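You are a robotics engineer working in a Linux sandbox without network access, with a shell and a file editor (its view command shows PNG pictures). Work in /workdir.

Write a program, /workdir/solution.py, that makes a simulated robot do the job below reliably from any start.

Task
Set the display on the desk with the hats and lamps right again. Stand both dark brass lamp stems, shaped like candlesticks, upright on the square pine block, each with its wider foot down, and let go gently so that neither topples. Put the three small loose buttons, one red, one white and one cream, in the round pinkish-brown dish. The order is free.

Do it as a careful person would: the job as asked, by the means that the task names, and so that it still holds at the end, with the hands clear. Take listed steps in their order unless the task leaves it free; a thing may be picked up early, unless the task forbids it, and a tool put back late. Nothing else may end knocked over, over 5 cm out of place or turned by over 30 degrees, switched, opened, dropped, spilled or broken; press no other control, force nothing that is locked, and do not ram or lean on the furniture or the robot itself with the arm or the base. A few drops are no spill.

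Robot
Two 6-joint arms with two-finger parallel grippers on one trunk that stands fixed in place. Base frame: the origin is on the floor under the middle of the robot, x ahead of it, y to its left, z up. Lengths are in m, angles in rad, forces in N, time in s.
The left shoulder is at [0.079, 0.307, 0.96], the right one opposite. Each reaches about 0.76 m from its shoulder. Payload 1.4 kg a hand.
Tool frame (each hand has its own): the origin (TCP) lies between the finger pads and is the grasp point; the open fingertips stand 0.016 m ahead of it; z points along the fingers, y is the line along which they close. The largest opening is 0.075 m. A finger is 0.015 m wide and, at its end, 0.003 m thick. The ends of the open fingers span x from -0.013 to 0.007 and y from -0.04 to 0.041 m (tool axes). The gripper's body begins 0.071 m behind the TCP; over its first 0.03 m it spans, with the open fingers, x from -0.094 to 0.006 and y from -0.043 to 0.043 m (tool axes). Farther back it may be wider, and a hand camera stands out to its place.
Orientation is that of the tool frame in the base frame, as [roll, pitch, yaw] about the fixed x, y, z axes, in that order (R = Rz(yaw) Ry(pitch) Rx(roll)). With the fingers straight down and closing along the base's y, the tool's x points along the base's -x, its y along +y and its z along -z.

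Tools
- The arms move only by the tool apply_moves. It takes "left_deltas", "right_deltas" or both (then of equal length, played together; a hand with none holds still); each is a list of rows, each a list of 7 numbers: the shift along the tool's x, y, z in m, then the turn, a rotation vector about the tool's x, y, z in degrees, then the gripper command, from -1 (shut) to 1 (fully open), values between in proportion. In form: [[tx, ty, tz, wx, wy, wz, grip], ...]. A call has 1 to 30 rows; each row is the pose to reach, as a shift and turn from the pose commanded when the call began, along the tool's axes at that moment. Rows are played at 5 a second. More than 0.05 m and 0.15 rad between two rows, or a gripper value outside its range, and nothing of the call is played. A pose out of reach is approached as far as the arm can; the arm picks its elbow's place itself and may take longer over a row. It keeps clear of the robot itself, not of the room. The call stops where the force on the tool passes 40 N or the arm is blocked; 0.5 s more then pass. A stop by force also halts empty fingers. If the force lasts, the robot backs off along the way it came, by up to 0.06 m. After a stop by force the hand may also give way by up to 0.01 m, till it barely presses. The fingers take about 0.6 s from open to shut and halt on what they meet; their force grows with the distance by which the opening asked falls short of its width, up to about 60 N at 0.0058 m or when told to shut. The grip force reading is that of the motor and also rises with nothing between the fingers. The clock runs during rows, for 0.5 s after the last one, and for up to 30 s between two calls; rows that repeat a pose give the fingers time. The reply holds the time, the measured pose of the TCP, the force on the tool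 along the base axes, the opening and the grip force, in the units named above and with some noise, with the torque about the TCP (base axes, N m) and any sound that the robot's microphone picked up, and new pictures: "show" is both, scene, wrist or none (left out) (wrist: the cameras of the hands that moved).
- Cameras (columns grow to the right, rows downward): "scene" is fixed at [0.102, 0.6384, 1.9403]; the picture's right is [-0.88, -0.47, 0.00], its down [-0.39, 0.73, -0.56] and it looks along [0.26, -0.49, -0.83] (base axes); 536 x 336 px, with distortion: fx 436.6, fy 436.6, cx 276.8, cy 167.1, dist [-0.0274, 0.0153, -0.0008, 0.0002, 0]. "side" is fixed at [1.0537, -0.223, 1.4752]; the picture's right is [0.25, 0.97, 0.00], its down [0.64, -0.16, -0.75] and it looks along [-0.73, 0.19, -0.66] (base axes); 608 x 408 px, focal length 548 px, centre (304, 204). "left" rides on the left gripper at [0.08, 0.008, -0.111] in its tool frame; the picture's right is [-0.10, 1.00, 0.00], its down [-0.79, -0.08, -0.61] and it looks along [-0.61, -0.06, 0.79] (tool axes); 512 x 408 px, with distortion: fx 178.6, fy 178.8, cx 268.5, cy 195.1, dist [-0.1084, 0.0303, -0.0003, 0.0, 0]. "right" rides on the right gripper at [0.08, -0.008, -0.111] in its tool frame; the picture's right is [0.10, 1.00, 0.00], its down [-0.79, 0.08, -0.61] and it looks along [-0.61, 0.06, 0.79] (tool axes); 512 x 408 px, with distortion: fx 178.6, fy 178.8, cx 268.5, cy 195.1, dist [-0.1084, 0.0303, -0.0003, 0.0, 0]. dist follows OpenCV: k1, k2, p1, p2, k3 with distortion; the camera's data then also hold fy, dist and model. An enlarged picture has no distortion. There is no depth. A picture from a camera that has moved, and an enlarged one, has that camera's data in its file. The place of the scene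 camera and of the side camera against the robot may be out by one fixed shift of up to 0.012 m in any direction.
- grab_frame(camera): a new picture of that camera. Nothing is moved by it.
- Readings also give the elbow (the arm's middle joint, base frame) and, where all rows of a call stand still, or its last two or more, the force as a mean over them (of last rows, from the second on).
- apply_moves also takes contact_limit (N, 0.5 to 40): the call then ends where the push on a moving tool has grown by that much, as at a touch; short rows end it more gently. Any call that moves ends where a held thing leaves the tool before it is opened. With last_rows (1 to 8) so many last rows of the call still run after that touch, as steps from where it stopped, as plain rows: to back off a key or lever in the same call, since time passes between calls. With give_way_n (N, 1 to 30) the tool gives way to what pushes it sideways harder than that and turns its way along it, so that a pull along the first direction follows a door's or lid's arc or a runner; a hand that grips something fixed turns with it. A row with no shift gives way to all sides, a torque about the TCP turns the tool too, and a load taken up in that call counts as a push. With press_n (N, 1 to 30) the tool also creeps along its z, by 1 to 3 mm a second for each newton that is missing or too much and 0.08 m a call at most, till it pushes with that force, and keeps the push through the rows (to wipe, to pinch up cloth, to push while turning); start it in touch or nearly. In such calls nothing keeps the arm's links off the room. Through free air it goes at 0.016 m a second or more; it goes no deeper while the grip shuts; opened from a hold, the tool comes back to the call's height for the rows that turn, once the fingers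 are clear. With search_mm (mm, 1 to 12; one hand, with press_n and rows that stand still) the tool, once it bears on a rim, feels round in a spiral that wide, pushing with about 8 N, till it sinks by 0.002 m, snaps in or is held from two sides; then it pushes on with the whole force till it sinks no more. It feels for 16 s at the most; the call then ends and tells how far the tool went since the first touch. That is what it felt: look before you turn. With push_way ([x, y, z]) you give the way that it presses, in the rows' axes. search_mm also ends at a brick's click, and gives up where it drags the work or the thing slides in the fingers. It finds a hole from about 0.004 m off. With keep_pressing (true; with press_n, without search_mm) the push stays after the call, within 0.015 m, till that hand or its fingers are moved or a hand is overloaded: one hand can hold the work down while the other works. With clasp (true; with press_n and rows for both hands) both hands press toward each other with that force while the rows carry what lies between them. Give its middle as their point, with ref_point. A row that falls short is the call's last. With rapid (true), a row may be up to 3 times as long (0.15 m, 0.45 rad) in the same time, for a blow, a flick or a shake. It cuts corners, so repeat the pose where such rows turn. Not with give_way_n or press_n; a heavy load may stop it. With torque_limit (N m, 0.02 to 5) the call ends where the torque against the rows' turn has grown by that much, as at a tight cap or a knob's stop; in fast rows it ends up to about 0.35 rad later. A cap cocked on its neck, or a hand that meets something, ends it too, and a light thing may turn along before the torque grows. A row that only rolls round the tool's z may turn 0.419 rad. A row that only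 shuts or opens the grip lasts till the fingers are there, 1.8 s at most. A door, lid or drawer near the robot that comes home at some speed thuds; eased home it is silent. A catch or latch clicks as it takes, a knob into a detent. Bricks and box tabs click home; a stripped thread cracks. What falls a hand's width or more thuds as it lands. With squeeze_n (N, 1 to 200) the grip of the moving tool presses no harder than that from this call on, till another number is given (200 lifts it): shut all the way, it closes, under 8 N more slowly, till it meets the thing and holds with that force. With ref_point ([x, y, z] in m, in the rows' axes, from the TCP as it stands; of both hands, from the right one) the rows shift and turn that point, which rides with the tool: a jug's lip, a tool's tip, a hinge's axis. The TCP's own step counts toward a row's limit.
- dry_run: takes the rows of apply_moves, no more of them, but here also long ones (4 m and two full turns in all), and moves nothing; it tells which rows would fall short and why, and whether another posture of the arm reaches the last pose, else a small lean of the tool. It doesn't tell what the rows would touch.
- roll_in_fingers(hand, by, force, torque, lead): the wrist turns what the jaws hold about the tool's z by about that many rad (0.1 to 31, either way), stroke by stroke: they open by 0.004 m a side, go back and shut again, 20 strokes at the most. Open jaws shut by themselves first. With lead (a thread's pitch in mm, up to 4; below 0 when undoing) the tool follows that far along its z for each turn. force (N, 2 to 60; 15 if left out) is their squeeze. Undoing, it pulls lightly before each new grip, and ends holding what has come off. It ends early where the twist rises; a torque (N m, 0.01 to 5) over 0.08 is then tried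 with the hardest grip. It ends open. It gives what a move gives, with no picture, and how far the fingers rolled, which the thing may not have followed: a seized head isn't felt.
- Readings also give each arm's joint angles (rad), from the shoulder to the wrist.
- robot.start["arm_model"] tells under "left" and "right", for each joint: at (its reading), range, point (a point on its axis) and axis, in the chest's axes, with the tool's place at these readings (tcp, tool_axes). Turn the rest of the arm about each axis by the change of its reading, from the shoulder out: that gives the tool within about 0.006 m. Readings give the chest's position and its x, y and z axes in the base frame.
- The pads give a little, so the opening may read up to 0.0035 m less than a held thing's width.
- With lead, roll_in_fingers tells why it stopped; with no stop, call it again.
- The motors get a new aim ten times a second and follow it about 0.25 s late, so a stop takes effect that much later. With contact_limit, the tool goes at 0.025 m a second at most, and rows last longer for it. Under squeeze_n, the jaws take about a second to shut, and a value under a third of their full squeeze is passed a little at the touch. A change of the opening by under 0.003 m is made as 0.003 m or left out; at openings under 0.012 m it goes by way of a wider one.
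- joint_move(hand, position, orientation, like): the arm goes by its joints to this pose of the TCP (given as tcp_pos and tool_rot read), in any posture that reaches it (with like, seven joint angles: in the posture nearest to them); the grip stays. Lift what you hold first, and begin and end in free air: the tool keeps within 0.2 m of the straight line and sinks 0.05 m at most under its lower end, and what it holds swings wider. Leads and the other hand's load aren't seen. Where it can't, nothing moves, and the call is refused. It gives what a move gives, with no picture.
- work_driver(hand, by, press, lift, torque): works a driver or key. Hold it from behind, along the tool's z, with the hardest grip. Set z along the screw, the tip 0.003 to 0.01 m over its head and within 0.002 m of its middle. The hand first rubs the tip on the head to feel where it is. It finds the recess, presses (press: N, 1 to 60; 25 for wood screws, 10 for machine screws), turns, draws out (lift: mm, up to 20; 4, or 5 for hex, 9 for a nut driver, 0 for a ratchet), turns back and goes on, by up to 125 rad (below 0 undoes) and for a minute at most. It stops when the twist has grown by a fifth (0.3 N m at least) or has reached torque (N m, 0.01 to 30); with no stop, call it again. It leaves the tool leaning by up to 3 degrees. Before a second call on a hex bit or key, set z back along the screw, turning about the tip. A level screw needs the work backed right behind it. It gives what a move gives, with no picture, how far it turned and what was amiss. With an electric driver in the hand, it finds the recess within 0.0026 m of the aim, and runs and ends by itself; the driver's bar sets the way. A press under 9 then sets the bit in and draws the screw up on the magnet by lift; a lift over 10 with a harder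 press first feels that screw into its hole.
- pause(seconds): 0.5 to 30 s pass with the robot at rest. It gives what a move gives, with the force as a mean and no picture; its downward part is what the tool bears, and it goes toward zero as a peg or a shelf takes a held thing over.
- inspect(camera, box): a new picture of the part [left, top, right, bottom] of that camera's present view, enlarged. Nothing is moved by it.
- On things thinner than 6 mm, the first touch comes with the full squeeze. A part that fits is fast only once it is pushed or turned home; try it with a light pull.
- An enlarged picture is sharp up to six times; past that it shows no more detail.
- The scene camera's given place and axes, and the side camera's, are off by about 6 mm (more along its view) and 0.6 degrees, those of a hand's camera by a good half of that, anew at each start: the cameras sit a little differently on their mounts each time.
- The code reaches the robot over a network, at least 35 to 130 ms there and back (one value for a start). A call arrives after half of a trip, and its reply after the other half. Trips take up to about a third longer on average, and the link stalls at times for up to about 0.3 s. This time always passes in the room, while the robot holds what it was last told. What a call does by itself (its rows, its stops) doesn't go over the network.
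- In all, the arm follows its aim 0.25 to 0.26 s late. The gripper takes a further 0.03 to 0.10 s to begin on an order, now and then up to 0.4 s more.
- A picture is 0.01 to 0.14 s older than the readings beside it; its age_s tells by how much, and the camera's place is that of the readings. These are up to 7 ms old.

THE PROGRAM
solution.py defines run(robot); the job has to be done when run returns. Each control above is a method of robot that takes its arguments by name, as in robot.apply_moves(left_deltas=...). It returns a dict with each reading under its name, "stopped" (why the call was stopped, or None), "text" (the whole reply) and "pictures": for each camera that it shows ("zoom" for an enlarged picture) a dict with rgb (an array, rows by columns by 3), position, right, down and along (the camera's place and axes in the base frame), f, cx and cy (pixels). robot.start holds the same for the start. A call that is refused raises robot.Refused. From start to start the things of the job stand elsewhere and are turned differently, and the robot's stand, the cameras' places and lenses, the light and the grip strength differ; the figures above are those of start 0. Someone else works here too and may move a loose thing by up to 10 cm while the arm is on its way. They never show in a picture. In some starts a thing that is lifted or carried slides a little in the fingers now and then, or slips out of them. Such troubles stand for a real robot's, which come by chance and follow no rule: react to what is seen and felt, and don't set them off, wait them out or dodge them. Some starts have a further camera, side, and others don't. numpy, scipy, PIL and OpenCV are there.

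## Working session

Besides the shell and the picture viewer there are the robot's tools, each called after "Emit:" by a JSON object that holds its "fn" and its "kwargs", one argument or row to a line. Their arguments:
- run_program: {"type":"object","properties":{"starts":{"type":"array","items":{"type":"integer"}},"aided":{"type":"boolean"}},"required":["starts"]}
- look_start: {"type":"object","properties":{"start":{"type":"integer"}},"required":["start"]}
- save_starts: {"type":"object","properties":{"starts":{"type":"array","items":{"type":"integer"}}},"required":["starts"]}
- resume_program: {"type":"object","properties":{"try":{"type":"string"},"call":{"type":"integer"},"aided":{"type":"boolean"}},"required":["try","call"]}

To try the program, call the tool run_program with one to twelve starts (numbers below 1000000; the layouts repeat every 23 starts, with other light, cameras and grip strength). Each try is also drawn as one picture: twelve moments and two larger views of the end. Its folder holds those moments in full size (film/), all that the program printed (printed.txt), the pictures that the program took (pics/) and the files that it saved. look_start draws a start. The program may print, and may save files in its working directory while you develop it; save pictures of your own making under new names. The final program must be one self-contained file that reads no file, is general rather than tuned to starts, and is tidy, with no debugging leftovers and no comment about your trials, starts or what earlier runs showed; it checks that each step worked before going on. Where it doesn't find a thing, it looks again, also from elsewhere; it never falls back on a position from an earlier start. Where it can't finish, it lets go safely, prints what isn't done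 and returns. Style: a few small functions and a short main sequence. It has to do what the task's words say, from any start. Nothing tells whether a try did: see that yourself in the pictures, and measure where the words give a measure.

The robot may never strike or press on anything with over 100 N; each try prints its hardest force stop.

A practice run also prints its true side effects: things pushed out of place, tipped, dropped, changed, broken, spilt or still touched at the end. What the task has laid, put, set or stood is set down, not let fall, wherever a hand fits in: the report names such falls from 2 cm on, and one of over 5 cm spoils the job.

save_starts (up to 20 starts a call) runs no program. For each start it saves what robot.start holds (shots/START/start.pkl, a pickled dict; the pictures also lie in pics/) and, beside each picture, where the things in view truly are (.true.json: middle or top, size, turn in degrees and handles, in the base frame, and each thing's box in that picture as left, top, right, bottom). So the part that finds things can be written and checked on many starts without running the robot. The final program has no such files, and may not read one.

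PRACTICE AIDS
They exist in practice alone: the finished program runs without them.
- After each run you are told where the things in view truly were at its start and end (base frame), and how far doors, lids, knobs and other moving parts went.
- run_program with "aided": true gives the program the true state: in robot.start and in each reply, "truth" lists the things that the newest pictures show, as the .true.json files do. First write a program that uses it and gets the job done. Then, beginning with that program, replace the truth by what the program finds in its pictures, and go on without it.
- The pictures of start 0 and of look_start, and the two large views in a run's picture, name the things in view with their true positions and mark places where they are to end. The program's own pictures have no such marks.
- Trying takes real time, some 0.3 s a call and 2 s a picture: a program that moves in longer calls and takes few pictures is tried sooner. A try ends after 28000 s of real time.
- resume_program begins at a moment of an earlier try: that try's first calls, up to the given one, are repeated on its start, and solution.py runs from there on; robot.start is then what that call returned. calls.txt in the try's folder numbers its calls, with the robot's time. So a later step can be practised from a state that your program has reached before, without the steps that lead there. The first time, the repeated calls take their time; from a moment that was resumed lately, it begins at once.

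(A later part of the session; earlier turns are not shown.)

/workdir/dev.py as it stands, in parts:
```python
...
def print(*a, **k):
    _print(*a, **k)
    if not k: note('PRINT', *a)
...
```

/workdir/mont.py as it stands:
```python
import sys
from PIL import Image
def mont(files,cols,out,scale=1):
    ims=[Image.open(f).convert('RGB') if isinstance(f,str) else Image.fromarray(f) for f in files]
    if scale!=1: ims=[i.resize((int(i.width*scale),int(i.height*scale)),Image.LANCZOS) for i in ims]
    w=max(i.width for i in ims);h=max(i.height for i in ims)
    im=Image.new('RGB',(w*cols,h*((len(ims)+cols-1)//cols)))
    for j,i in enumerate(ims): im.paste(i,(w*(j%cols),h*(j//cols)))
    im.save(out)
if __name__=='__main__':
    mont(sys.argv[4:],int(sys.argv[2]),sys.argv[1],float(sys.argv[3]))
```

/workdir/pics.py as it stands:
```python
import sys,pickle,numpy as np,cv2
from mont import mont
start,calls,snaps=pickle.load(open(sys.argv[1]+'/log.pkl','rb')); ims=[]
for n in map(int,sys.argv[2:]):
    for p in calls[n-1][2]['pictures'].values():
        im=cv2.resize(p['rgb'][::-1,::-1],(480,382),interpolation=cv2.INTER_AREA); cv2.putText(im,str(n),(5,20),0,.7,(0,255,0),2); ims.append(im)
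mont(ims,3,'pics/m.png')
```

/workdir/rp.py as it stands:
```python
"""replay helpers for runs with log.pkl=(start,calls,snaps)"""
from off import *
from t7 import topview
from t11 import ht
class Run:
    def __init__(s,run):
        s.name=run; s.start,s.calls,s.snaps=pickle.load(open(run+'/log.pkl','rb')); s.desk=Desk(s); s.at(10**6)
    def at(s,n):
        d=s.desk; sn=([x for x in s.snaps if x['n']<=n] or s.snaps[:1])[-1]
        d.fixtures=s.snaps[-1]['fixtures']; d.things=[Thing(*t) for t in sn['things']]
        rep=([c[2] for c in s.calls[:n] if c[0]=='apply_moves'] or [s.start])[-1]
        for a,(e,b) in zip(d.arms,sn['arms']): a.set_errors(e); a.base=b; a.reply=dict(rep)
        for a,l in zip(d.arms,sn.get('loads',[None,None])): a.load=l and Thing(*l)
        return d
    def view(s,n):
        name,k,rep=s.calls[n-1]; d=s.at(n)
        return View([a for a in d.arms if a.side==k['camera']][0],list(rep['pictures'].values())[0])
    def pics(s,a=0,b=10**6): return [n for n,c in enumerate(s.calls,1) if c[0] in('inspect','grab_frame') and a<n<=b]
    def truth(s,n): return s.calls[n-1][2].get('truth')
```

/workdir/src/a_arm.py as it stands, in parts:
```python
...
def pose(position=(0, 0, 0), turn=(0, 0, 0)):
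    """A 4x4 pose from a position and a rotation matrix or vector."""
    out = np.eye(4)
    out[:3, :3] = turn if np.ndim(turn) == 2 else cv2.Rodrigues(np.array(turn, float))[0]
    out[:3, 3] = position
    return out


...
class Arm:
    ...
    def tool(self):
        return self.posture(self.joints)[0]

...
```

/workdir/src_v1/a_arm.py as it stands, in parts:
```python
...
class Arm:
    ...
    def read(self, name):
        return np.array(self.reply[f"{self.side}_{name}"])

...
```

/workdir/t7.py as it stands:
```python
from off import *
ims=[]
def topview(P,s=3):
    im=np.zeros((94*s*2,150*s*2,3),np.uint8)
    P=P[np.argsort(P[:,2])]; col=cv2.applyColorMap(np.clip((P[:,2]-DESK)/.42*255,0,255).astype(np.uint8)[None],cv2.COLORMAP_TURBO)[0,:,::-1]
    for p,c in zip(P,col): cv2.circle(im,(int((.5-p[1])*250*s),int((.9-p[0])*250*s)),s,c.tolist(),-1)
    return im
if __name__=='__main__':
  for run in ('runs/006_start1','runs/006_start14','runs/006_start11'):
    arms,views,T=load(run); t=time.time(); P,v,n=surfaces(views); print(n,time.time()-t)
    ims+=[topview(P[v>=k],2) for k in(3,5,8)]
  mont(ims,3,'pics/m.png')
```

```bash
cd /workdir && grep -v "reach miss" runs/009_start6/log.txt | cut -c1-330 | head -95
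```

```text
   calibrate (np.float64(0.6723064955270323), 5090) (8s)
   take_stock block [456.8 -20.4 760.2] up1.00 m0.75; dish [ 488.8 -149.9  757.8] up1.00 m0.54; stem [534.   68.  759.2] up1.00 m0.75; stem [ 414.3 -220.7  760.3] up1.00 m0.70; button [ 535.  -251.9  760.2] up1.00 m0.87; button [ 426.1 -291.   760.3] up1.00 m0.75; button [ 525.2 -374.5  759. ] up1.00 m0.73 (100s)
   best_take stem left [535.6  67.3 839. ] h-25 t50.0 l0.0 rate 0.99 (24s)
49 100s take/grip l 3 [313.1 385.5 995.9] h1 t2.3 l1.7 w68.0 g0 [0 0 0] 
50 105s take/travel l 21 [481.2  94.1 937.4] h-25 t50.2 l-0.0 w68.0 g0 [-1  2  2] 
51      true brass stem [528.  87. 832.] tilt 0
   fitted stem shift [-1.5 -0.5  0. ] turn [0. 0. 0.] m0.69 (0s)
52 108s take/reach l 7 [503.2  80.7 876.1] h-25 t49.2 l-0.2 w68.0 g0 [-3  2  0] 
53 109s take/reach l 3 [513.1  76.6 861.5] h-25 t50.0 l-0.2 w68.0 g0 [-3  2  2] 
54 110s take/reach l 2 [517.   75.9 854.4] h-25 t49.9 l0.2 w68.0 g0 [-3  2  0] 
55      true brass stem [528.  87. 832.] tilt 0
   fitted stem shift [-1.7  1.6  0. ] turn [0. 0. 0.] m0.69 (0s)
56 111s take/reach l 3 [527.9  69.4 844.4] h-25 t50.0 l0.2 w68.0 g0 [-4  3  1] 
57 112s take/reach l 2 [532.7  67.9 839. ] h-25 t50.0 l0.1 w68.0 g0 [-5  3  2] 
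58 114s take/grip l 3 [534.4  67.5 840.4] h-25 t50.6 l0.1 w33.7 g39 [-2  2  1] 
59 115s take/reach l 4 [523.9  72.9 842.8] h-25 t46.9 l0.1 w33.7 g39 [ 0  0 -5] 
60 117s take/reach l 4 [535.9  65.4 883.1] h-25 t51.4 l-0.2 w26.4 g28 [ 0 -1 -1] stopped in row 4 (left hand): the held thing left the tool; the commanded pose is now the measured one
PRINT Looking again: stopped in row 4 (left hand): the held thing left the tool; the commanded pose is now the measured one
   take_stock button [ 535.  -251.9  760.2] up1.00 m0.87; button [ 426.1 -291.   760.3] up1.00 m0.75; button [ 525.2 -374.5  759. ] up1.00 m0.73; block [456.  -20.4 760.5] up1.00 m0.53; dish [ 487.8 -149.9  758.8] up1.00 m0.52; stem [ 413.7 -221.   760.4] up1.00 m0.73 (8s)
74 145s put/travel l 8 [492.5  -8.8 903.2] h-31 t47.6 l1.8 w26.2 g34 [-3  4 -3] 
75      true brass stem [476.  22. 856.] tilt 5
   fitted block shift [-1.9  0.4  0. ] turn [0. 0. 0.] m0.19 (0s)
PRINT Looking again: the block is not where it was
   take_stock button [ 535.  -251.9  760.2] up1.00 m0.87; button [ 426.1 -291.   760.3] up1.00 m0.75; button [ 525.2 -374.5  759. ] up1.00 m0.73; block [419.1 -57.  761.2] up1.00 m0.72; dish [ 487.9 -152.5  761.3] up1.00 m0.50; stem [ 414.  -221.3  759.9] up1.00 m0.66 (7s)
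87 167s put/travel l 6 [458.9 -53.4 905.3] h-45 t48.6 l0.2 w26.2 g34 [ 6 -2 -2] 
88      true brass stem [446. -21. 857.] tilt 3
   fitted block shift [-2.6  0.6  0. ] turn [0. 0. 0.] m0.22 (0s)
PRINT Looking again: the block is not where it was
   take_stock button [ 535.  -251.9  760.2] up1.00 m0.87; button [ 426.1 -291.   760.3] up1.00 m0.75; button [ 525.2 -374.5  759. ] up1.00 m0.73; block [383.5 -96.3 760.1] up1.00 m0.81; dish [ 488.  -153.   761.3] up1.00 m0.50; stem [ 412.5 -221.4  760.8] up1.00 m0.69 (5s)
94 179s put/travel l 7 [376.7 -65.4 917.8] h-68 t50.8 l-1.1 w26.2 g34 [ 1  0 -3] 
95      true brass stem [372. -35. 870.] tilt 0
   fitted block shift [-0.8  1.3  0. ] turn [0. 0. 0.] m0.17 (0s)
PRINT Looking again: the block is not where it was
   take_stock button [ 535.  -251.9  760.2] up1.00 m0.87; button [ 426.1 -291.   760.3] up1.00 m0.75; button [ 525.2 -374.5  759. ] up1.00 m0.73; block [ 348.5 -120.1  759.1] up1.00 m0.71; dish [ 488.6 -152.8  760.9] up1.00 m0.56; stem [ 415.2 -221.   756.5] up1.00 m0.76 (7s)
104 197s put/travel l 14 [ 384.4 -117.5  928.2] h-117 t49.9 l2.6 w26.2 g34 [-4  1 -2] 
105      true brass stem [398. -88. 881.] tilt 4
   fitted block shift [2.9 3.7 0. ] turn [0. 0. 0.] m0.67 (0s)
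106      true brass stem [398. -88. 881.] tilt 4
   fitted stem shift [ 0.1 -0.2  2.7] turn [-1.   0.   0.1] m0.44 (0s)
   fitted stem shift [-2.3  3.3  1.3] turn [1.3 2.  0.1] m0.53 (0s)
   fitted stem shift [-0.2  1.6  1.9] turn [ 0.1  0.8 -0. ] m0.45 (0s)
107 199s put/reach l 4 [ 386.  -118.1  916.5] h-117 t52.1 l2.9 w26.2 g34 [ 8 -4  5] 
108 200s put/reach l 3 [ 384.2 -120.7  915.4] h-118 t53.6 l3.5 w26.0 g33 [ 6 -4  7] 
109 201s put/reach l 3 [ 385.4 -119.   913.8] h-117 t53.4 l3.7 w26.0 g34 [2 0 9] 
PRINT Looking again: the left hand is held up
   take_stock button [ 535.  -251.9  760.2] up1.00 m0.87; button [ 426.1 -291.   760.3] up1.00 m0.75; button [ 525.2 -374.5  759. ] up1.00 m0.73; block [ 347.8 -122.   761.8] up1.00 m0.67; dish [ 493.9 -151.9  754.3] up1.00 m0.56; stem [655.1 436.6 779.6] up-0.04 m0.49 (5s)
115 211s put/travel l 5 [ 388.1 -119.5  914.6] h-108 t49.9 l3.9 w26.0 g33 [ 3 -2  7] 
116      true brass stem [399. -88. 869.] tilt 4
   fitted block shift [2.  0.5 0. ] turn [0. 0. 0.] m0.46 (0s)
117      true brass stem [399. -88. 869.] tilt 4
   fitted stem shift [-3.1 -1.2 -0.3] turn [0.3 1.1 0.1] m0.49 (0s)
   fitted stem shift [-1.1  0.4  0.3] turn [ 0.9 -1.   0. ] m0.43 (0s)
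   fitted stem shift [ 1.1 -0.4 -2. ] turn [-1. -1. -0.] m0.49 (0s)
118 213s put/reach l 3 [ 391.2 -116.4  913.3] h-107 t48.6 l3.1 w26.0 g33 [-3  2  2] 
119 214s put/reach l 2 [ 389.1 -115.2  913.6] h-106 t48.0 l1.3 w26.0 g33 [-2  1  2] 
120 215s put/touch_down l 6 [ 390.  -114.6  913.7] h-106 t48.0 l1.3 w26.0 g33 [ 1 -2  4] 
121      true brass stem [397. -84. 868.] tilt 1
   fitted stem shift [ 1.3 -0.5 -2.5] turn [-0.7  0.1 -0. ] m0.50 (0s)
   fitted stem shift [4.7 4.9 1.4] turn [-4.   0.7 -0. ] m0.67 (0s)
   fitted stem shift [ 0.3 -1.8  3.2] turn [-1.8  1.7  0.2] m0.58 (0s)
122      true brass stem [397. -84. 868.] tilt 1
   fitted block shift [0.2 1.8 0. ] turn [0. 0. 0.] m0.41 (0s)
PRINT Looking again: the block is not where it was
123 217s recover/reach l 4 [ 380.4 -103.1  916.7] h-106 t45.0 l-3.3 w26.0 g33 [-6  4 -3] 
124 218s recover/reach l 4 [ 388.  -109.1  930. ] h-105 t45.9 l-1.7 w26.0 g33 [-1 -1 -5] 
125 220s recover/reach l 3 [ 390.4 -112.3  945.8] h-106 t47.1 l0.4 w26.0 g33 [ 5 -2 -2] 
   fitted block shift [0.2 2.1 4.2] turn [0.  0.  1.6] m0.74 (0s)
   fitted block shift [-1.2 -1.6  0.3] turn [0.  0.  0.9] m0.44 (0s)
   fitted block shift [ 0.9 -1.   0.1] turn [ 0.  0. -2.] m0.45 (0s)
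   fitted block shift [ 2.6  9.7 -4.9] turn [0.  0.  2.1] m0.55 (0s)
   fitted dish shift [ 2.   6.1 -5.3] turn [0. 0. 0.] m0.74 (0s)
   fitted dish shift [0.7 1.7 1.4] turn [0. 0. 0.] m0.43 (0s)
   fitted dish shift [4.6 0.7 2.1] turn [0. 0. 0.] m0.45 (0s)
   fitted dish shift [-0.7 -1.2 -0. ] turn [0. 0. 0.] m0.67 (0s)
   fitted stem shift [-1.3  2.7  2.3] turn [0. 0. 0.] m0.29 (0s)
   fitted stem shift [-0.3  0.5 -0.5] turn [0. 0. 0.] m0.44 (0s)
   fitted stem shift [-0.6 -1.7  0.9] turn [0. 0. 0.] m0.38 (0s)
   fitted stem shift [ 4.7 -0.2 -5. ] turn [0. 0. 0.] m0.69 (0s)
   fitted stem shift [ 3.4 -0.1 -0. ] turn [0. 0. 0.] m0.32 (0s)
   fitted stem shift [-1.  -0.5 -2.3] turn [0. 0. 0.] m0.59 (0s)
   fitted stem shift [-1.4  1.4  4.5] turn [0. 0. 0.] m0.28 (0s)
   fitted stem shift [-1.9 -2.7  2.2] turn [0. 0. 0.] m0.36 (0s)
   fitted stem shift [ 1.2  0.6 -1.6] turn [0. 0. 0.] m0.43 (0s)
   fitted stem shift [ 0.5 -1.  -2.3] turn [0. 0. 0.] m0.29 (0s)
   fitted stem shift [ 1.7  0.6 -4.7] turn [0. 0. 0.] m0.53 (0s)
   fitted stem shift [-0.6 -3.1  2.4] turn [0. 0. 0.] m0.32 (0s)
   fitted stem shift [ 0.8 -1.1  1.8] turn [0. 0. 0.] m0.28 (0s)
   fitted stem shift [0.2 1.  2.4] turn [0. 0. 0.] m0.32 (0s)
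   fitted stem shift [ 3.7  1.9 -2.9] turn [0. 0. 0.] m0.42 (0s)
   fitted stem shift [-1.3 -0.6 -0. ] turn [ 1.2 -0.2 -0.2] m0.49 (0s)
   fitted stem shift [3.  2.1 4.6] turn [-1.1  2.2 -1.2] m0.50 (0s)
   fitted stem shift [0.7 1.8 1.8] turn [ 3.2 -2.2  0.2] m0.61 (0s)
   fitted stem shift [ 1.8 -1.8 -0.4] turn [ 0.3 -0.9  0.9] m0.61 (0s)
   fitted stem shift [-2.2 -4.9  1. ] turn [-0.5  0.3  0.8] m0.58 (0s)
   fitted stem shift [ 3.5  2.4 -2.3] turn [ 0.4 -1.   2.5] m0.56 (0s)
```

View /workdir/runs/009_start6/film.png

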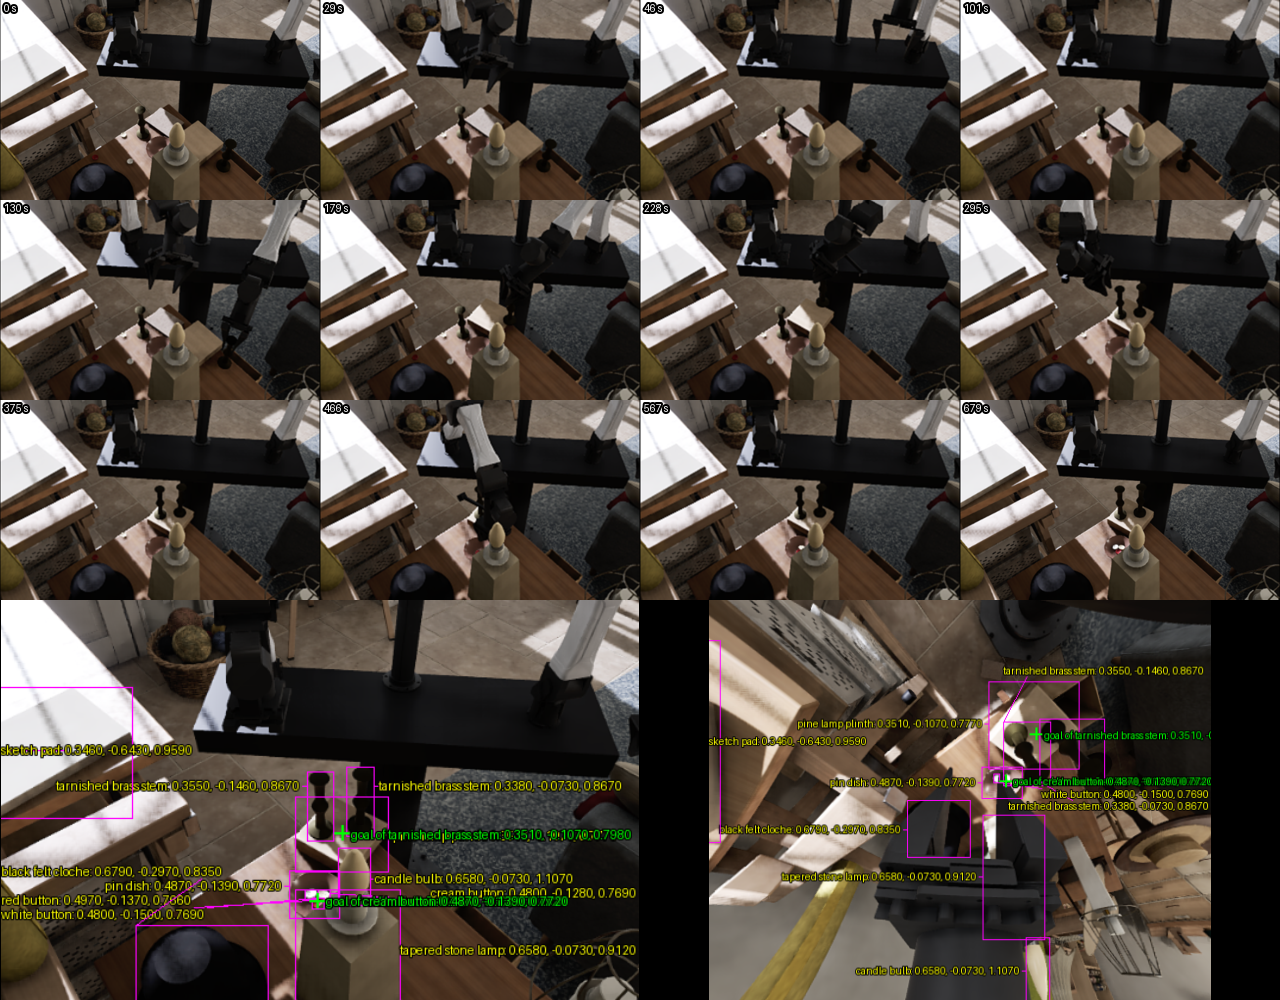

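```bash
cd /workdir && cat > t27.py <<'EOF'
from rp import *
r=Run(sys.argv[1]); side=sys.argv[2]
for n in range(int(sys.argv[3]),int(sys.argv[4])+1):
    d=r.at(n); arm=[a for a in d.arms if a.side==side][0]; name,k,rep=r.calls[n-1]
    c=[t for t in rep.get('truth') or [] if 'stem' in t['name'] or 'button' in t['name']]
    if c:
        t=min(c,key=lambda t:np.linalg.norm(t['centre']-arm.tool[:3,3])); print(n,k.get('camera'),t['name'],t['centre'],t['tilt'],t['foot_top_z'],arm.tool[:3,3]*1000,arm.width)
    elif side+'_deltas' in k and rep['stopped']: print(n,rep['text'][:900])
EOF
python t27.py runs/009_start6 left 55 66; grep -n -B9 -A8 "PRINT.*left the tool" runs/009_start8/log.txt | cut -c1-420; python pics.py runs/009_start6 55 62 75 106 117 121
```

```text
55 left tarnished brass stem [0.528, 0.087, 0.832] 0 [0.76, 0.905] [516.96  75.89 854.42] 0.068
56 None tarnished brass stem [0.528, 0.087, 0.832] 0 [0.76, 0.905] [527.92  69.39 844.38] 0.068
57 None tarnished brass stem [0.528, 0.087, 0.832] 0 [0.76, 0.905] [532.67  67.87 838.98] 0.068
58 None tarnished brass stem [0.528, 0.086, 0.833] 0 [0.76, 0.905] [534.36  67.47 840.41] 0.0337
59 None tarnished brass stem [0.516, 0.092, 0.834] 4 [0.76, 0.908] [523.94  72.94 842.79] 0.0337
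60 None tarnished brass stem [0.516, 0.091, 0.833] 1 [0.76, 0.906] [535.92  65.42 883.08] 0.0264
61 right tarnished brass stem [0.516, 0.091, 0.833] 1 [0.76, 0.906] [535.92  65.42 883.08] 0.0264
62 left tarnished brass stem [0.516, 0.091, 0.833] 1 [0.76, 0.906] [535.92  65.42 883.08] 0.0264
63 None tarnished brass stem [0.516, 0.091, 0.833] 1 [0.76, 0.906] [535.92  65.42 883.08] 0.0262
64 right tarnished brass stem [0.516, 0.091, 0.833] 1 [0.76, 0.906] [535.92  65.42 883.08] 0.0262
65 None tarnished brass stem [0.516, 0.091, 0.833] 1 [0.76, 0.906] [535.84  65.27 883.08] 0.0262
66 right tarnished brass stem [0.516, 0.091, 0.833] 1 [0.76, 0.906] [535.84  65.27 883.08] 0.0262
97-109 210s take/reach r 2 [ 478.3 -212.8  796.5] h-15 t20.3 l0.1 w37.9 g0 [-1 -1  1] 
98-   reach miss [ 0.3 -0.5  0.2] [ 0.  -0.3  0.2] (6s)
99-110      true red button [ 495. -209.  762.] tilt 0
100-   fitted button shift [ 2.9 -2.8 -0.1] turn [0. 0. 0.] m0.96 (0s)
101-111 211s take/reach r 3 [ 483.  -216.6  780.3] h-15 t19.7 l-0.4 w37.9 g0 [-4  0  0] 
102-112 212s take/reach r 2 [ 488.2 -217.2  776.8] h-15 t19.8 l-0.3 w37.9 g0 [-4  0  2] 
103-   reach miss [-1.   0.1 -1. ] [-0.2  0.2 -0.2] (3s)
104-113 214s take/touch_down r 6 [ 487.9 -217.3  775.2] h-15 t19.7 l-0.3 w37.9 g0 [-5 -1  5] 
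105-114 216s take/grip r 3 [ 494.5 -215.7  776.2] h-15 t21.0 l0.4 w0.0 g6 [-2  0  1] stopped in row 1 (right hand): the held thing left the tool; the commanded pose is now the measured one
106:PRINT Looking again: stopped in row 1 (right hand): the held thing left the tool; the commanded pose is now the measured one
107-115 218s recover/reach r 6 [ 477.7 -210.7  824.5] h-15 t20.8 l0.4 w0.0 g6 [ 5  1 -1] 
108-116 219s recover/reach r 3 [ 468.9 -208.9  843.5] h-15 t20.7 l0.4 w0.0 g6 [6 1 0] 
109-   reach miss [ 2.3 -0.  -7.3] [0.1 0.4 0.2] (5s)
110-   take_stock block [415.3  26.2 762.1] up1.00 m0.48; dish [ 450.7 -102.7  757.6] up1.00 m0.52; stem [458.1  18.5 794.9] up1.00 m0.70; stem [383.9  22.5 794.8] up1.00 m0.69; button [ 539.7 -355.6  761.5] up1.00 m0.79; button [ 433.6 -238.7  760.2] up1.00 m0.76; button [ 426.7 -200.4  758.5] up1.00 m0.64 (16s)
111-   best_take button right [ 426.1 -196.8  774.1] h-80 t20.0 l0.0 rate 0.97 (11s)
112-146 291s take/grip r 3 [ 328.  -316.6  998.9] h3 t1.0 l0.3 w37.9 g0 [0 1 0] 
113-147 296s take/travel r 22 [ 420.1 -170.   890.8] h-80 t19.4 l-0.1 w37.9 g0 [-2 -1  0] 
114-148      true red button [ 431. -194.  762.] tilt 0
```

View /workdir/pics/m.png

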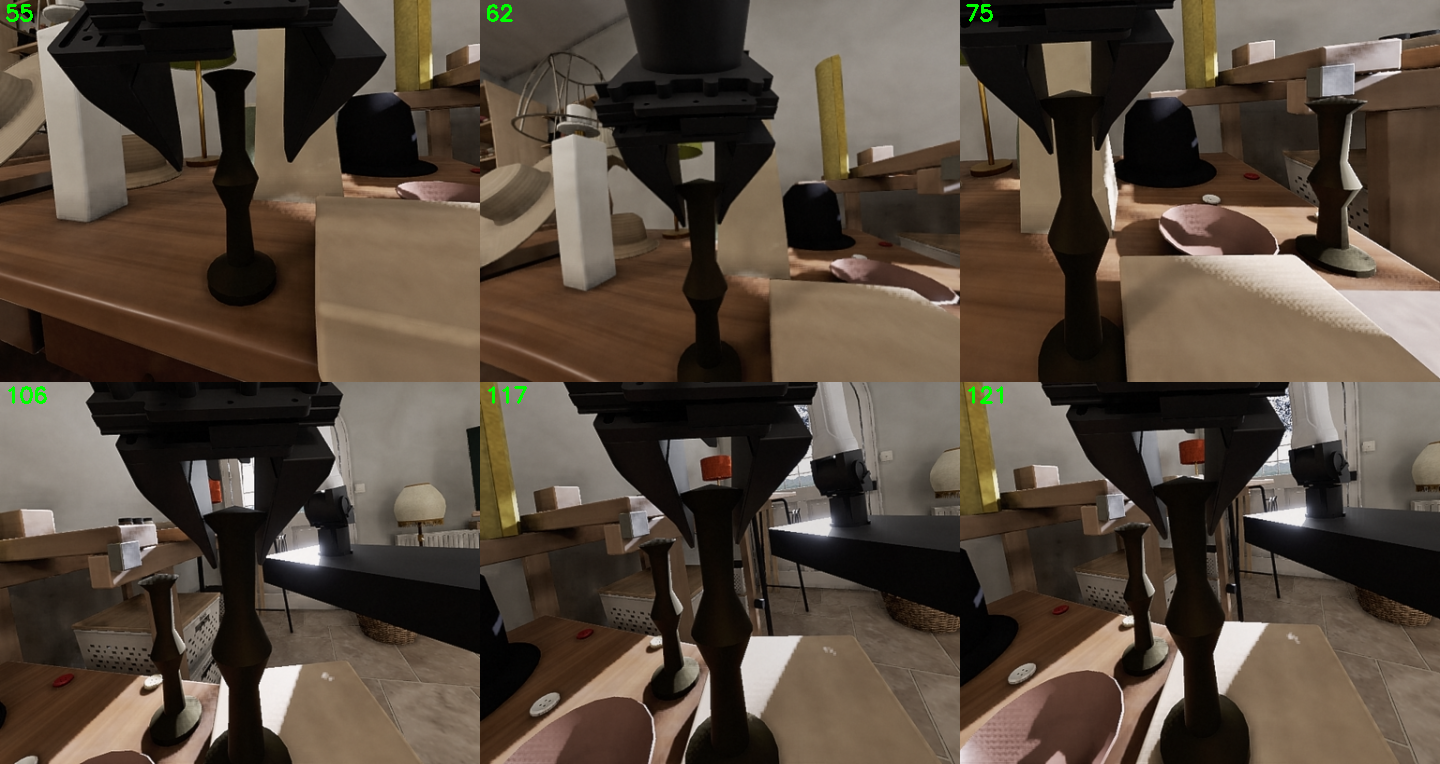

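```bash
cd /workdir && cat > t28.py <<'EOF'
import re,sys,numpy as np
np.set_printoptions(precision=1,suppress=True)
vec=lambda l,i=0:np.array(re.findall(r'\[(.*?)\]',l)[i].split(),float)
for run in sys.argv[1:]:
    L=open(run+'/log.txt').read().split('\n')
    for i,l in enumerate(L):
        if 'best_take button' in l: h=np.radians(float(re.search(r' h(\S+)',l)[1])); R=np.array([[np.cos(h),np.sin(h),0],[-np.sin(h),np.cos(h),0],[0,0,1]]); d=l.split(']')[1][:30]
        if 'take/touch_down' in l:
            m=vec(L[i-1]); tg=vec(L[i-2])-m-[0,0,5]
            print(run[5:],d,'reach',R@(vec(L[i-2])-tg),'F',R@vec(L[i-2],1),'touch',R@(vec(l)-tg),'F',R@vec(l,1),'grip',R@(vec(L[i+1])-tg),re.search(r' w\S+',L[i+1])[0])
EOF
python t28.py runs/008* runs/009*
```

```text
008_start0  h-5 t10.0 l0.0 rate 0.99 (10s reach [ 0.6 -0.8  3.6] F [-7.  -0.6  2. ] touch [ 3.9  1.1 -0.5] F [1.  0.1 5. ] grip [ 4.2 -0.1 -0.5]  w19.1
008_start0  h-20 t30.0 l0.0 rate 0.95 (7s reach [-0.6 -0.1  5.7] F [-3.8 -1.4  1. ] touch [ 1.9  2.2 -0.2] F [-0.9 -0.3  4. ] grip [ 1.9  0.7 -0.9]  w20.2
008_start0  h100 t-30.0 l0.0 rate 0.22 (5 reach [ 1.1 -0.6  5.6] F [0.3 2.  2. ] touch [ 2.  -1.4  1.1] F [ 2.  -0.3  4. ] grip [ 0.9 -0.6  0.2]  w19.1
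008_start15  h20 t40.1 l-4.6 rate 0.60 (5s reach [-0.4 -0.3  4.7] F [-2.8  1.   1. ] touch [ 2.  -0.4 -0.7] F [-5.   0.8  6. ] grip [ 4.3 -1.3 -1.2]  w19.2
008_start15  h-35 t0.0 l0.0 rate 0.83 (5s) reach [2.  0.7 6.3] F [0.8 0.6 0. ] touch [ 2.4  0.9 -3.2] F [-2.2 -0.3  4. ] grip [ 2.1  0.6 -2.9]  w20.5
008_start15  h110 t-30.1 l4.6 rate 0.75 (5 reach [-0.5 -0.7  4.2] F [1.6 1.5 1. ] touch [-0.5 -1.2 -1.4] F [3.2 3.1 4. ] grip [-2.3 -3.7 -2.4]  w19.2
009_start10  h35 t20.0 l0.0 rate 0.92 (14s reach [ 1.  -0.9  5.6] F [-13.8   4.8   1. ] touch [ 3.3 -1.4  0.8] F [ 1.6 -1.1  4. ] grip [4.  0.1 1.9]  w20.4
009_start10  h130 t-30.1 l4.6 rate 0.66 (9 reach [ 0.4 -0.3  6.6] F [1.3 1.5 1. ] touch [-0.1 -0.9  1.9] F [1.8 3.7 5. ] grip [-1.8 -2.9  1.6]  w19.0
009_start11  h35 t20.0 l0.0 rate 0.93 (10s reach [-0.3  0.7  6. ] F [-5.5  2.6  0. ] touch [-0.3  0.8  2.7] F [-4.7  2.   3. ] grip [ 4.2 -2.   3. ]  w19.6
009_start11  h-5 t30.0 l0.0 rate 0.99 (7s) reach [-0.5  0.5  5.4] F [-4.  -0.3  2. ] touch [ 1.8  0.6 -0.7] F [-4.1  0.6  5. ] grip [ 6.7 -0.5  0.3]  w20.0
009_start11  h105 t-20.1 l4.6 rate 0.67 (7 reach [-0.4  0.1  6.5] F [1.5 1.7 1. ] touch [-0.7 -1.  -0.9] F [0.3 1.  5. ] grip [-1.9 -3.1 -0.8]  w20.8
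009_start14  h-10 t30.0 l0.0 rate 0.97 (8s reach [ 0.1 -0.1  6.9] F [-7.4 -4.3  0. ] touch [ 0.  -0.8  1.2] F [-1.  -0.2  3. ] grip [2.5 0.7 0.6]  w19.4
009_start14  h140 t-20.0 l0.0 rate 0.85 (1 reach [0.1 0.2 3.6] F [-0.2 -2.8 -1. ] touch [-3.2 -5.3  1.4] F [1.7 2.7 2. ] grip [-2.2 -5.6 -0.3]  w19.1
009_start18  h-50 t10.0 l0.0 rate 0.94 (20 reach [ 0.2 -0.2  3.6] F [-1.3 -1.5  0. ] touch [ 0.4 -0.   3. ] F [0. 0. 5.] grip [0.5 0.6 3. ]  w20.5
009_start18  h-35 t10.0 l0.0 rate 0.87 (9s reach [ 0.  -0.4  6.8] F [-1.9 -2.5  2. ] touch [ 0.4 -0.1  1.4] F [0.8 0.6 4. ] grip [ 1.  -0.3  1. ]  w20.0
009_start18  h105 t-30.1 l4.6 rate 0.17 (6 reach [-0.7 -1.2  6.4] F [0.5 1.9 1. ] touch [-0.5 -1.2 -0.2] F [ 1.7 -1.5  3. ] grip [-1.7 -2.3 -1. ]  w20.6
009_start2  h-10 t20.0 l0.0 rate 0.91 (20 reach [-1.6  0.1  4.1] F [-3.9 -0.7  1. ] touch [-0.7  0.5  1.9] F [-4.1  0.3  4. ] grip [2.7 1.3 1.6]  w19.6
009_start2  h125 t-20.1 l4.6 rate 0.76 (8 reach [-0.3  0.5  4.4] F [ 0.8 -0.6  0. ] touch [-0.7  0.2 -2.8] F [2.  1.1 5. ] grip [-1.7 -2.3 -3.3]  w19.2
009_start6  h105 t-20.1 l4.6 rate 0.79 (7 reach [-0.5 -0.5  4.3] F [0.5 1.9 2. ] touch [-0.4  0.1  2.9] F [1.5 1.7 4. ] grip [-1.1 -3.8  3.2]  w20.5
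009_start6  h30 t-10.0 l0.0 rate 0.92 (19 reach [ 1.1 -0.2  4.4] F [0. 0. 0.] touch [ 0.5 -0.7 -2. ] F [ 2.2 -0.1  4. ] grip [ 0.7 -0.8 -1.5]  w20.0
009_start6  h65 t30.0 l0.0 rate 0.59 (7s) reach [ 0.1 -4.2  5.6] F [-7.6  2.   6. ] touch [ 0.1 -4.2  5.6] F [-7.1  3.3  6. ] grip [ 3.4 -6.1  2.9]  w19.2
009_start8  h-15 t20.0 l0.0 rate 0.98 (14 reach [-1.  -0.2  4. ] F [-3.9 -1.   2. ] touch [-1.3 -0.3  2.4] F [-4.6 -2.3  5. ] grip [4.7 2.9 3.4]  w0.0
009_start8  h-80 t20.0 l0.0 rate 0.97 (11 reach [ 1.  -0.4  4.1] F [-1.   0.2  2. ] touch [ 1.5 -0.5  1.8] F [-1.2 -0.8  6. ] grip [ 1.3 -0.   2.5]  w19.5
009_start8  h20 t0.0 l0.0 rate 0.96 (13s) reach [-0.6 -0.1  4.3] F [-4.1  0.4  1. ] touch [ 2.6 -0.6 -2.6] F [-1.3 -0.6  4. ] grip [ 2.9  0.1 -2.7]  w21.0
009_start8  h120 t-20.0 l0.0 rate 0.58 (6 reach [-0.3  0.9  4.1] F [2.9 3.  1. ] touch [-1.6 -0.9 -4.4] F [3.9 4.7 4. ] grip [-4.4 -4.8 -3.8]  w19.3
009_start9  h-15 t20.1 l4.6 rate 0.85 (8s reach [0.7 0.4 2.2] F [7.2 4.  2. ] touch [-0.   0.9  1.4] F [-2.9 -0.8  3. ] grip [-0.1  0.2  0.7]  w19.2
009_start9  h-40 t20.0 l0.0 rate 0.97 (8s reach [-1.1  0.8  4.2] F [-4.1 -6.   1. ] touch [-0.9  0.9  0.8] F [-2.3 -1.9  4. ] grip [1.5 3.1 0.1]  w19.2
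009_start9  h-10 t10.0 l0.0 rate 0.96 (10 reach [0.8 1.  4.7] F [2.8 1.5 0. ] touch [4.4 2.  1.2] F [-2.  -0.3  5. ] grip [4.6 1.7 1.1]  w20.6
```

```bash
cd /workdir && cat > ctx.sh <<'EOF'
# usage: ctx.sh run [before] : the lines before each setback
grep -v "reach miss" $1/log.txt | grep -B${2:-3} "PRINT" | grep -v "^--" | sed 's/up1.00 //g; s/; the commanded pose.*//; s/  */ /g' | cut -c1-290 | awk '!(/no room/ && s[$0]++>0)' | head -${3:-40}
EOF
sh ctx.sh runs/009_start11 4 24; echo; grep -v "reach miss" runs/009_start6/log.txt | grep -B7 -A1 "PRINT.*\(blocked\|button is not\)" | cut -c1-250
```

```text
63 123s take/reach l 3 [656.6 5. 874.7] h-40 t48.9 l-0.3 w33.6 g32 [-24 13 -5] 
64 129s put/travel l 14 [485.7 -59.5 902.6] h-44 t49.0 l0.8 w32.8 g32 [10 -8 -2] 
65 true brass stem [518. -89. 927.] tilt 5
 fitted block shift [ 0.9 -2.8 0. ] turn [0. 0. 0.] m0.24 (0s)
PRINT Looking again: the block is not where it was
80 149s release/reach l 6 [459.6 -39.2 916.9] h-43 t52.8 l-0.3 w68.0 g0 [ 3 -3 -1] 
81 150s release/reach l 3 [449.3 -29. 933.5] h-44 t53.4 l-0.1 w68.0 g0 [ 2 -3 -1] 
82 true brass stem [497. -77. 867.] tilt 0
 fitted stem shift [-2.6 5.3 0. ] turn [0. 0. 0.] m0.70 (0s)
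PRINT Looking again: there is no room to take the stem
179 327s take/reach r 2 [ 539.9 -306.7 819. ] h-5 t30.5 l0.1 w19.8 g32 [ 2 0 -2] 
180 331s put/travel r 11 [ 473.9 -179.2 825. ] h-4 t50.1 l1.3 w19.8 g32 [ 3 -1 0] 
181 true eam button [ 482. -193. 812.] tilt 19
 fitted dish shift [-2.7 -0.4 0. ] turn [0. 0. 0.] m0.45 (0s)
PRINT Looking again: the dish is not where it was
 take_stock button [ 518.7 -404.7 765.5] m0.75; button [ 498.4 -191.1 762.8] m0.96; block [446.3 -61.1 761.8] m0.53; dish [ 487.7 -191.7 756.5] m0.41; stem [412.2 -63.7 793.2] m0.70; stem [487.6 -64.6 794.9] m0.70 (7s)
197 361s put/travel r 5 [ 470.8 -178.8 826.5] h-15 t50.9 l2.1 w19.8 g32 [-2 -3 1] 
198 true eam button [ 479. -193. 814.] tilt 20
 fitted dish shift [-0.8 2. 0. ] turn [0. 0. 0.] m0.42 (0s)
PRINT Looking again: the dish is not where it was
222 403s release/reach r 6 [ 429.7 -196.8 817.5] h15 t50.1 l1.8 w38.2 g0 [ 3 1 -3] 
223 404s release/reach r 3 [ 415.5 -200.9 830.9] h15 t50.1 l1.8 w38.2 g0 [ 3 2 -2] 
224 true eam button [ 475. -196. 766.] tilt 0
 fitted button shift [ 0.8 -2.5 -0.6] turn [0. 0. 0.] m0.40 (0s)

   fitted button shift [-1.1  1.7  0.8] turn [0. 0. 0.] m0.97 (0s)
173 304s take/reach r 8 [ 539.6 -251.2  835.4] h100 t0.1 l-0.3 w37.0 g0 [-1 -1  2] 
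174 305s take/reach r 3 [ 534.9 -252.   809.4] h100 t0.2 l0.1 w37.0 g0 [-6 -2  0] 
175 306s take/reach r 2 [ 536.9 -251.1  804.9] h100 t0.2 l-0.2 w37.0 g0 [0 0 1] 
176 307s take/reach r 2 [ 531.  -251.1  796. ] h100 t-0.4 l0.6 w37.0 g0 [1 0 0] 
177      true eam button [ 436. -274.  762.] tilt 0
   fitted button shift [-0.3 -0.  -0. ] turn [0. 0. 0.] m0.27 (0s)
PRINT Looking again: the button is not where it was
178 309s recover/reach r 6 [ 530.9 -250.8  840.9] h100 t-0.4 l1.7 w37.0 g0 [ 0  0 -2] 
--
   best_take button right [ 564.8 -163.7  774. ] h-40 t20.0 l0.0 rate 0.40 (7s)
262 483s take/grip r 3 [ 467.7 -147.1  853.2] h48 t7.1 l-9.9 w38.0 g0 [ 1 -1 -1] 
263 490s take/travel r 22 [ 542.5 -141.5  902.4] h-39 t20.5 l1.4 w38.0 g0 [-7 -2 -1] 
264      true ite button [ 569. -143.  762.] tilt 0
   fitted button shift [-1.7 -1.4  0.7] turn [0. 0. 0.] m0.94 (0s)
265 492s take/reach r 8 [ 569.7 -142.3  861.6] h-40 t23.2 l5.0 w38.0 g0 [-1  1  5] 
266 494s take/reach r 5 [ 577.7 -145.1  862.4] h-40 t25.0 l6.9 w38.0 g0 [1 0 1] stopped in row 5 (right hand): the arm was blocked (forearm on something outside); the commanded pose is now the measured one
PRINT Looking again: stopped in row 5 (right hand): the arm was blocked (forearm on something outside); the commanded pose is now the measured one
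267 496s recover/reach r 6 [ 555.3 -135.7  898.5] h-40 t23.7 l5.6 w38.0 g0 [ 1 -1 -2] 
```

```bash
cd /workdir && grep -v "reach miss" runs/009_start11/log.txt | sed -n '2,22p' | cut -c1-200; python pics.py runs/009_start11 65 181 224; cp pics/m.png pics/m1.png; cat t7.py | head -24; python - <<'EOF'
from rp import *
ims=[]
for n in (6,11,14):
    r=Run(f'runs/009_start{n}'); d=r.at(50)
    ims.append(topview(np.vstack([d.fixtures]+[t.points for t in d.things]),2)); print(ims[-1].shape)
mont(ims,3,'pics/m.png')
EOF
```

```text
   take_stock block [447.1 -63.  760.6] up1.00 m0.75; dish [ 487.9 -190.9  758.1] up1.00 m0.53; stem [661.4   4.8 759.7] up1.00 m0.84; stem [ 424.6 -316.   761.3] up1.00 m0.66; button [ 540.6 -304.7  
   best_take stem left [662.7   3.7 839.5] h-40 t50.0 l0.0 rate 0.81 (7s)
51 104s take/grip l 3 [283.8 309.8 999.2] h-1 t-3.4 l1.9 w68.0 g0 [-3 -1 -2] 
52 110s take/travel l 25 [614.6  44.6 934.2] h-39 t49.9 l-0.2 w68.0 g0 [-7  5 -1] 
53      true brass stem [670. -13. 832.] tilt 0
   fitted stem shift [-4.  -0.8  0. ] turn [0. 0. 0.] m0.75 (0s)
54 112s take/reach l 7 [636.3  24.  880.6] h-40 t49.6 l-0.3 w68.0 g0 [-8  3  0] 
55 114s take/reach l 3 [642.9  16.6 864.7] h-41 t50.5 l-0.1 w68.0 g0 [-8  5  2] 
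56 114s take/reach l 2 [645.   15.3 855.4] h-40 t50.2 l0.3 w68.0 g0 [-8  4  0] 
57      true brass stem [670. -13. 832.] tilt 0
   fitted stem shift [1.2 0.6 0. ] turn [0. 0. 0.] m0.84 (0s)
58 116s take/reach l 3 [656.1   6.6 842.9] h-40 t50.2 l0.2 w68.0 g0 [-9  5 -1] 
59 117s take/reach l 2 [660.1   4.5 841.1] h-40 t49.8 l0.0 w68.0 g0 [-16   7   1] 
60 119s take/grip l 3 [662.3   3.  845.1] h-40 t50.4 l0.0 w33.6 g32 [-10   5   1] 
61 121s take/reach l 4 [654.4   7.5 850.2] h-40 t47.5 l-0.8 w33.6 g32 [-9  4 -3] 
62 122s take/reach l 3 [655.    6.1 857.9] h-40 t47.7 l-0.7 w33.6 g32 [-7  3 -2] 
63 123s take/reach l 3 [656.6   5.  874.7] h-40 t48.9 l-0.3 w33.6 g32 [-24  13  -5] 
64 129s put/travel l 14 [485.7 -59.5 902.6] h-44 t49.0 l0.8 w32.8 g32 [10 -8 -2] 
65      true brass stem [518. -89. 927.] tilt 5
   fitted block shift [ 0.9 -2.8  0. ] turn [0. 0. 0.] m0.24 (0s)
PRINT Looking again: the block is not where it was
from off import *
ims=[]
def topview(P,s=3):
    im=np.zeros((94*s*2,150*s*2,3),np.uint8)
    P=P[np.argsort(P[:,2])]; col=cv2.applyColorMap(np.clip((P[:,2]-DESK)/.42*255,0,255).astype(np.uint8)[None],cv2.COLORMAP_TURBO)[0,:,::-1]
    for p,c in zip(P,col): cv2.circle(im,(int((.5-p[1])*250*s),int((.9-p[0])*250*s)),s,c.tolist(),-1)
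    return im
if __name__=='__main__':
  for run in ('runs/006_start1','runs/006_start14','runs/006_start11'):
    arms,views,T=load(run); t=time.time(); P,v,n=surfaces(views); print(n,time.time()-t)
    ims+=[topview(P[v>=k],2) for k in(3,5,8)]
  mont(ims,3,'pics/m.png')
(376, 600, 3)
(376, 600, 3)
(376, 600, 3)
```

View /workdir/pics/m1.png

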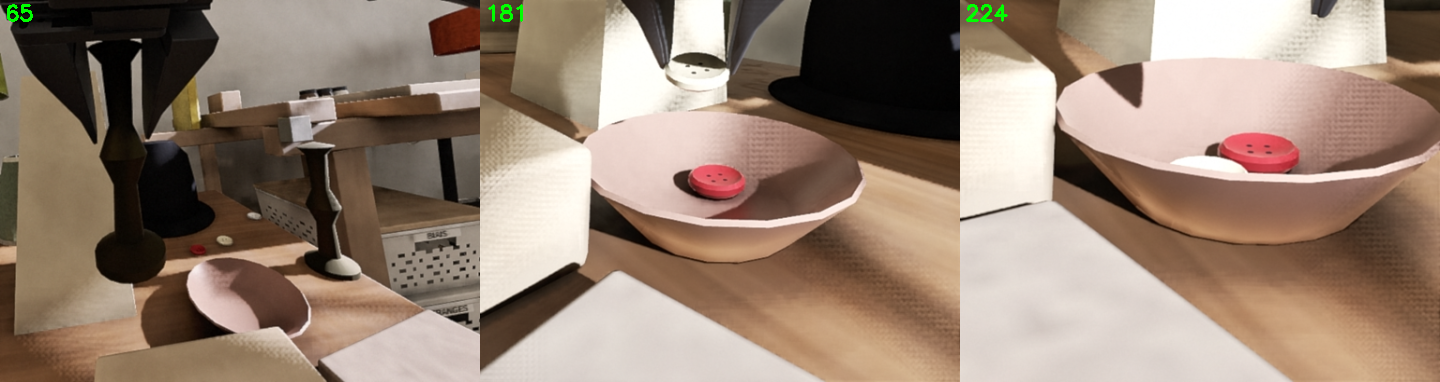

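View /workdir/pics/m.png

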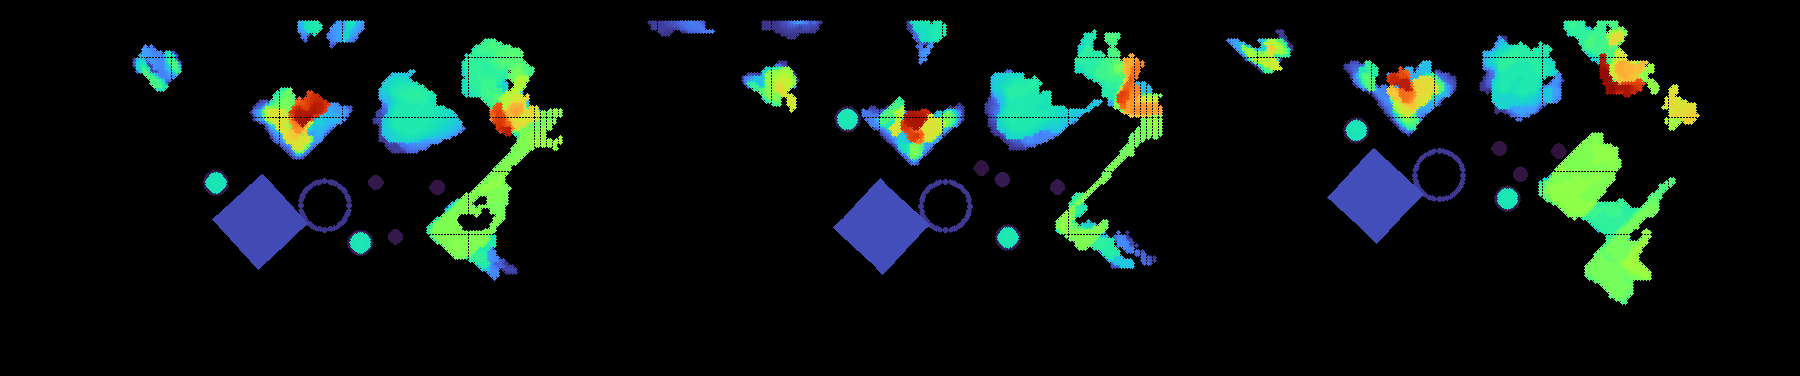

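```bash
cd /workdir && python - <<'EOF'
from rp import *
r=Run('runs/009_start11')
for n in range(62,69):
    name,k,rep=r.calls[n-1]; print(n,name,[x for x in k if 'delta' in x] or k,rep.get('clock'),rep.get('left_tcp_pos'),rep.get('left_joint angles'),rep.get('left_contact_force'),[ (p['position'],p.get('age_s')) for p in rep['pictures'].values()])
print(r.calls[63][2]['text'][:700]); print(list(r.calls[64][2].keys())); print(np.array(r.calls[63][1]['left_deltas'])[:,:6]*[1000,1000,1000,1,1,1])
print(r.desk.arms[1].limits)
EOF
```

```text
62 apply_moves ['left_deltas'] 121.9 [0.6639, -0.0165, 0.8828] [0.431, 1.218, 0.0, 0.552, 0.456, 1.321, -0.131] [-7.3, 2.6, -2.1] []
63 apply_moves ['left_deltas'] 123.1 [0.6652, -0.0175, 0.9005] [0.431, 1.203, 0.0, 0.527, 0.475, 1.321, -0.131] [-24.1, 12.9, -5.3] []
64 apply_moves ['left_deltas'] 129.2 [0.4886, -0.0825, 0.9301] [0.703, 0.574, 0.0, 1.552, 0.056, 1.485, -0.005] [9.6, -7.9, -1.9] []
65 inspect {'camera': 'left', 'box': [0, 0, 358, 285]} None None None None [(array([0.4 , 0.02, 0.93]), 0.048)]
66 grab_frame {'camera': 'right'} None None None None [(array([ 0.2 , -0.29,  1.11]), 0.021)]
67 grab_frame {'camera': 'left'} None None None None [(array([0.4 , 0.02, 0.93]), 0.029)]
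68 apply_moves ['right_deltas'] 131.5 [0.4881, -0.0821, 0.9292] [0.703, 0.574, 0.0, 1.555, 0.056, 1.484, -0.005] [6.4, -5.2, -1.8] []
clock: 129.2
left_tcp_pos: [0.4886, -0.0825, 0.9301]
left_tool_rot: [-3.065, 0.961, 2.428]
left_contact_force: [9.6, -7.9, -1.9]
left_torque: [0.09, 0.12, -0.04]
left_grip_width: 0.0328
left_grip_force: 31.8
left_joint angles: [0.703, 0.574, 0.0, 1.552, 0.056, 1.485, -0.005]
left_elbow: [0.185, 0.1941, 1.182]
right_tcp_pos: [0.2773, -0.2796, 0.9996]
right_tool_rot: [3.131, 0.012, 3.133]
right_contact_force: [0.0, 0.2, -0.7]
right_torque: [-0.04, -0.03, -0.04]
right_grip_width: 0.075
right_grip_force: 0.2
right_joint angles: [0.07, -0.049, 0.0, 1.794, 1.382, 1.56, 0.079]
right_elbow: [0.0669, -0.2989, 1.2239]
left joints allow a turn about the tool's z of: [2.094, -2.094]
chest position: [-0.
['stopped', 'text', '1.32 times; it has an f, cx and cy of its own', 'truth', 'pictures']
[[   0.09   -4.33  -12.53    0.19   -0.01    0.21]
 [   3.7    -9.71  -27.51    0.38   -0.02    0.43]
 [  -0.27  -27.43  -32.39    0.68   -0.06    0.51]
 [  -3.57  -45.01  -37.84    0.99   -0.12    0.58]
 [  -6.22  -62.4   -43.84    1.29   -0.18    0.65]
 [  -8.2   -79.56  -50.37    1.6    -0.26    0.72]
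 [  -9.52  -96.43  -57.41    1.92   -0.36    0.77]
 [ -10.19 -112.99  -64.93    2.24   -0.47    0.82]
 [ -10.2  -129.17  -72.91    2.56   -0.59    0.86]
 [  -9.58 -144.96  -81.32    2.89   -0.72    0.9 ]
 [   0.32 -152.99  -85.18    3.1    -0.79    0.94]
 [  10.81 -160.76  -89.63    3.3    -0.86    0.98]
 [  21.87 -168.24  -94.68    3.51   -0.94    1.02]
 [  21.87 -168.24  -94.68    3.51   -0.94    1.02]]
[[-2.52 -1.48  0.    0.09 -1.48  0.09 -2.  ]
 [ 2.96  2.    0.    2.99  1.48  3.05  2.  ]]
```

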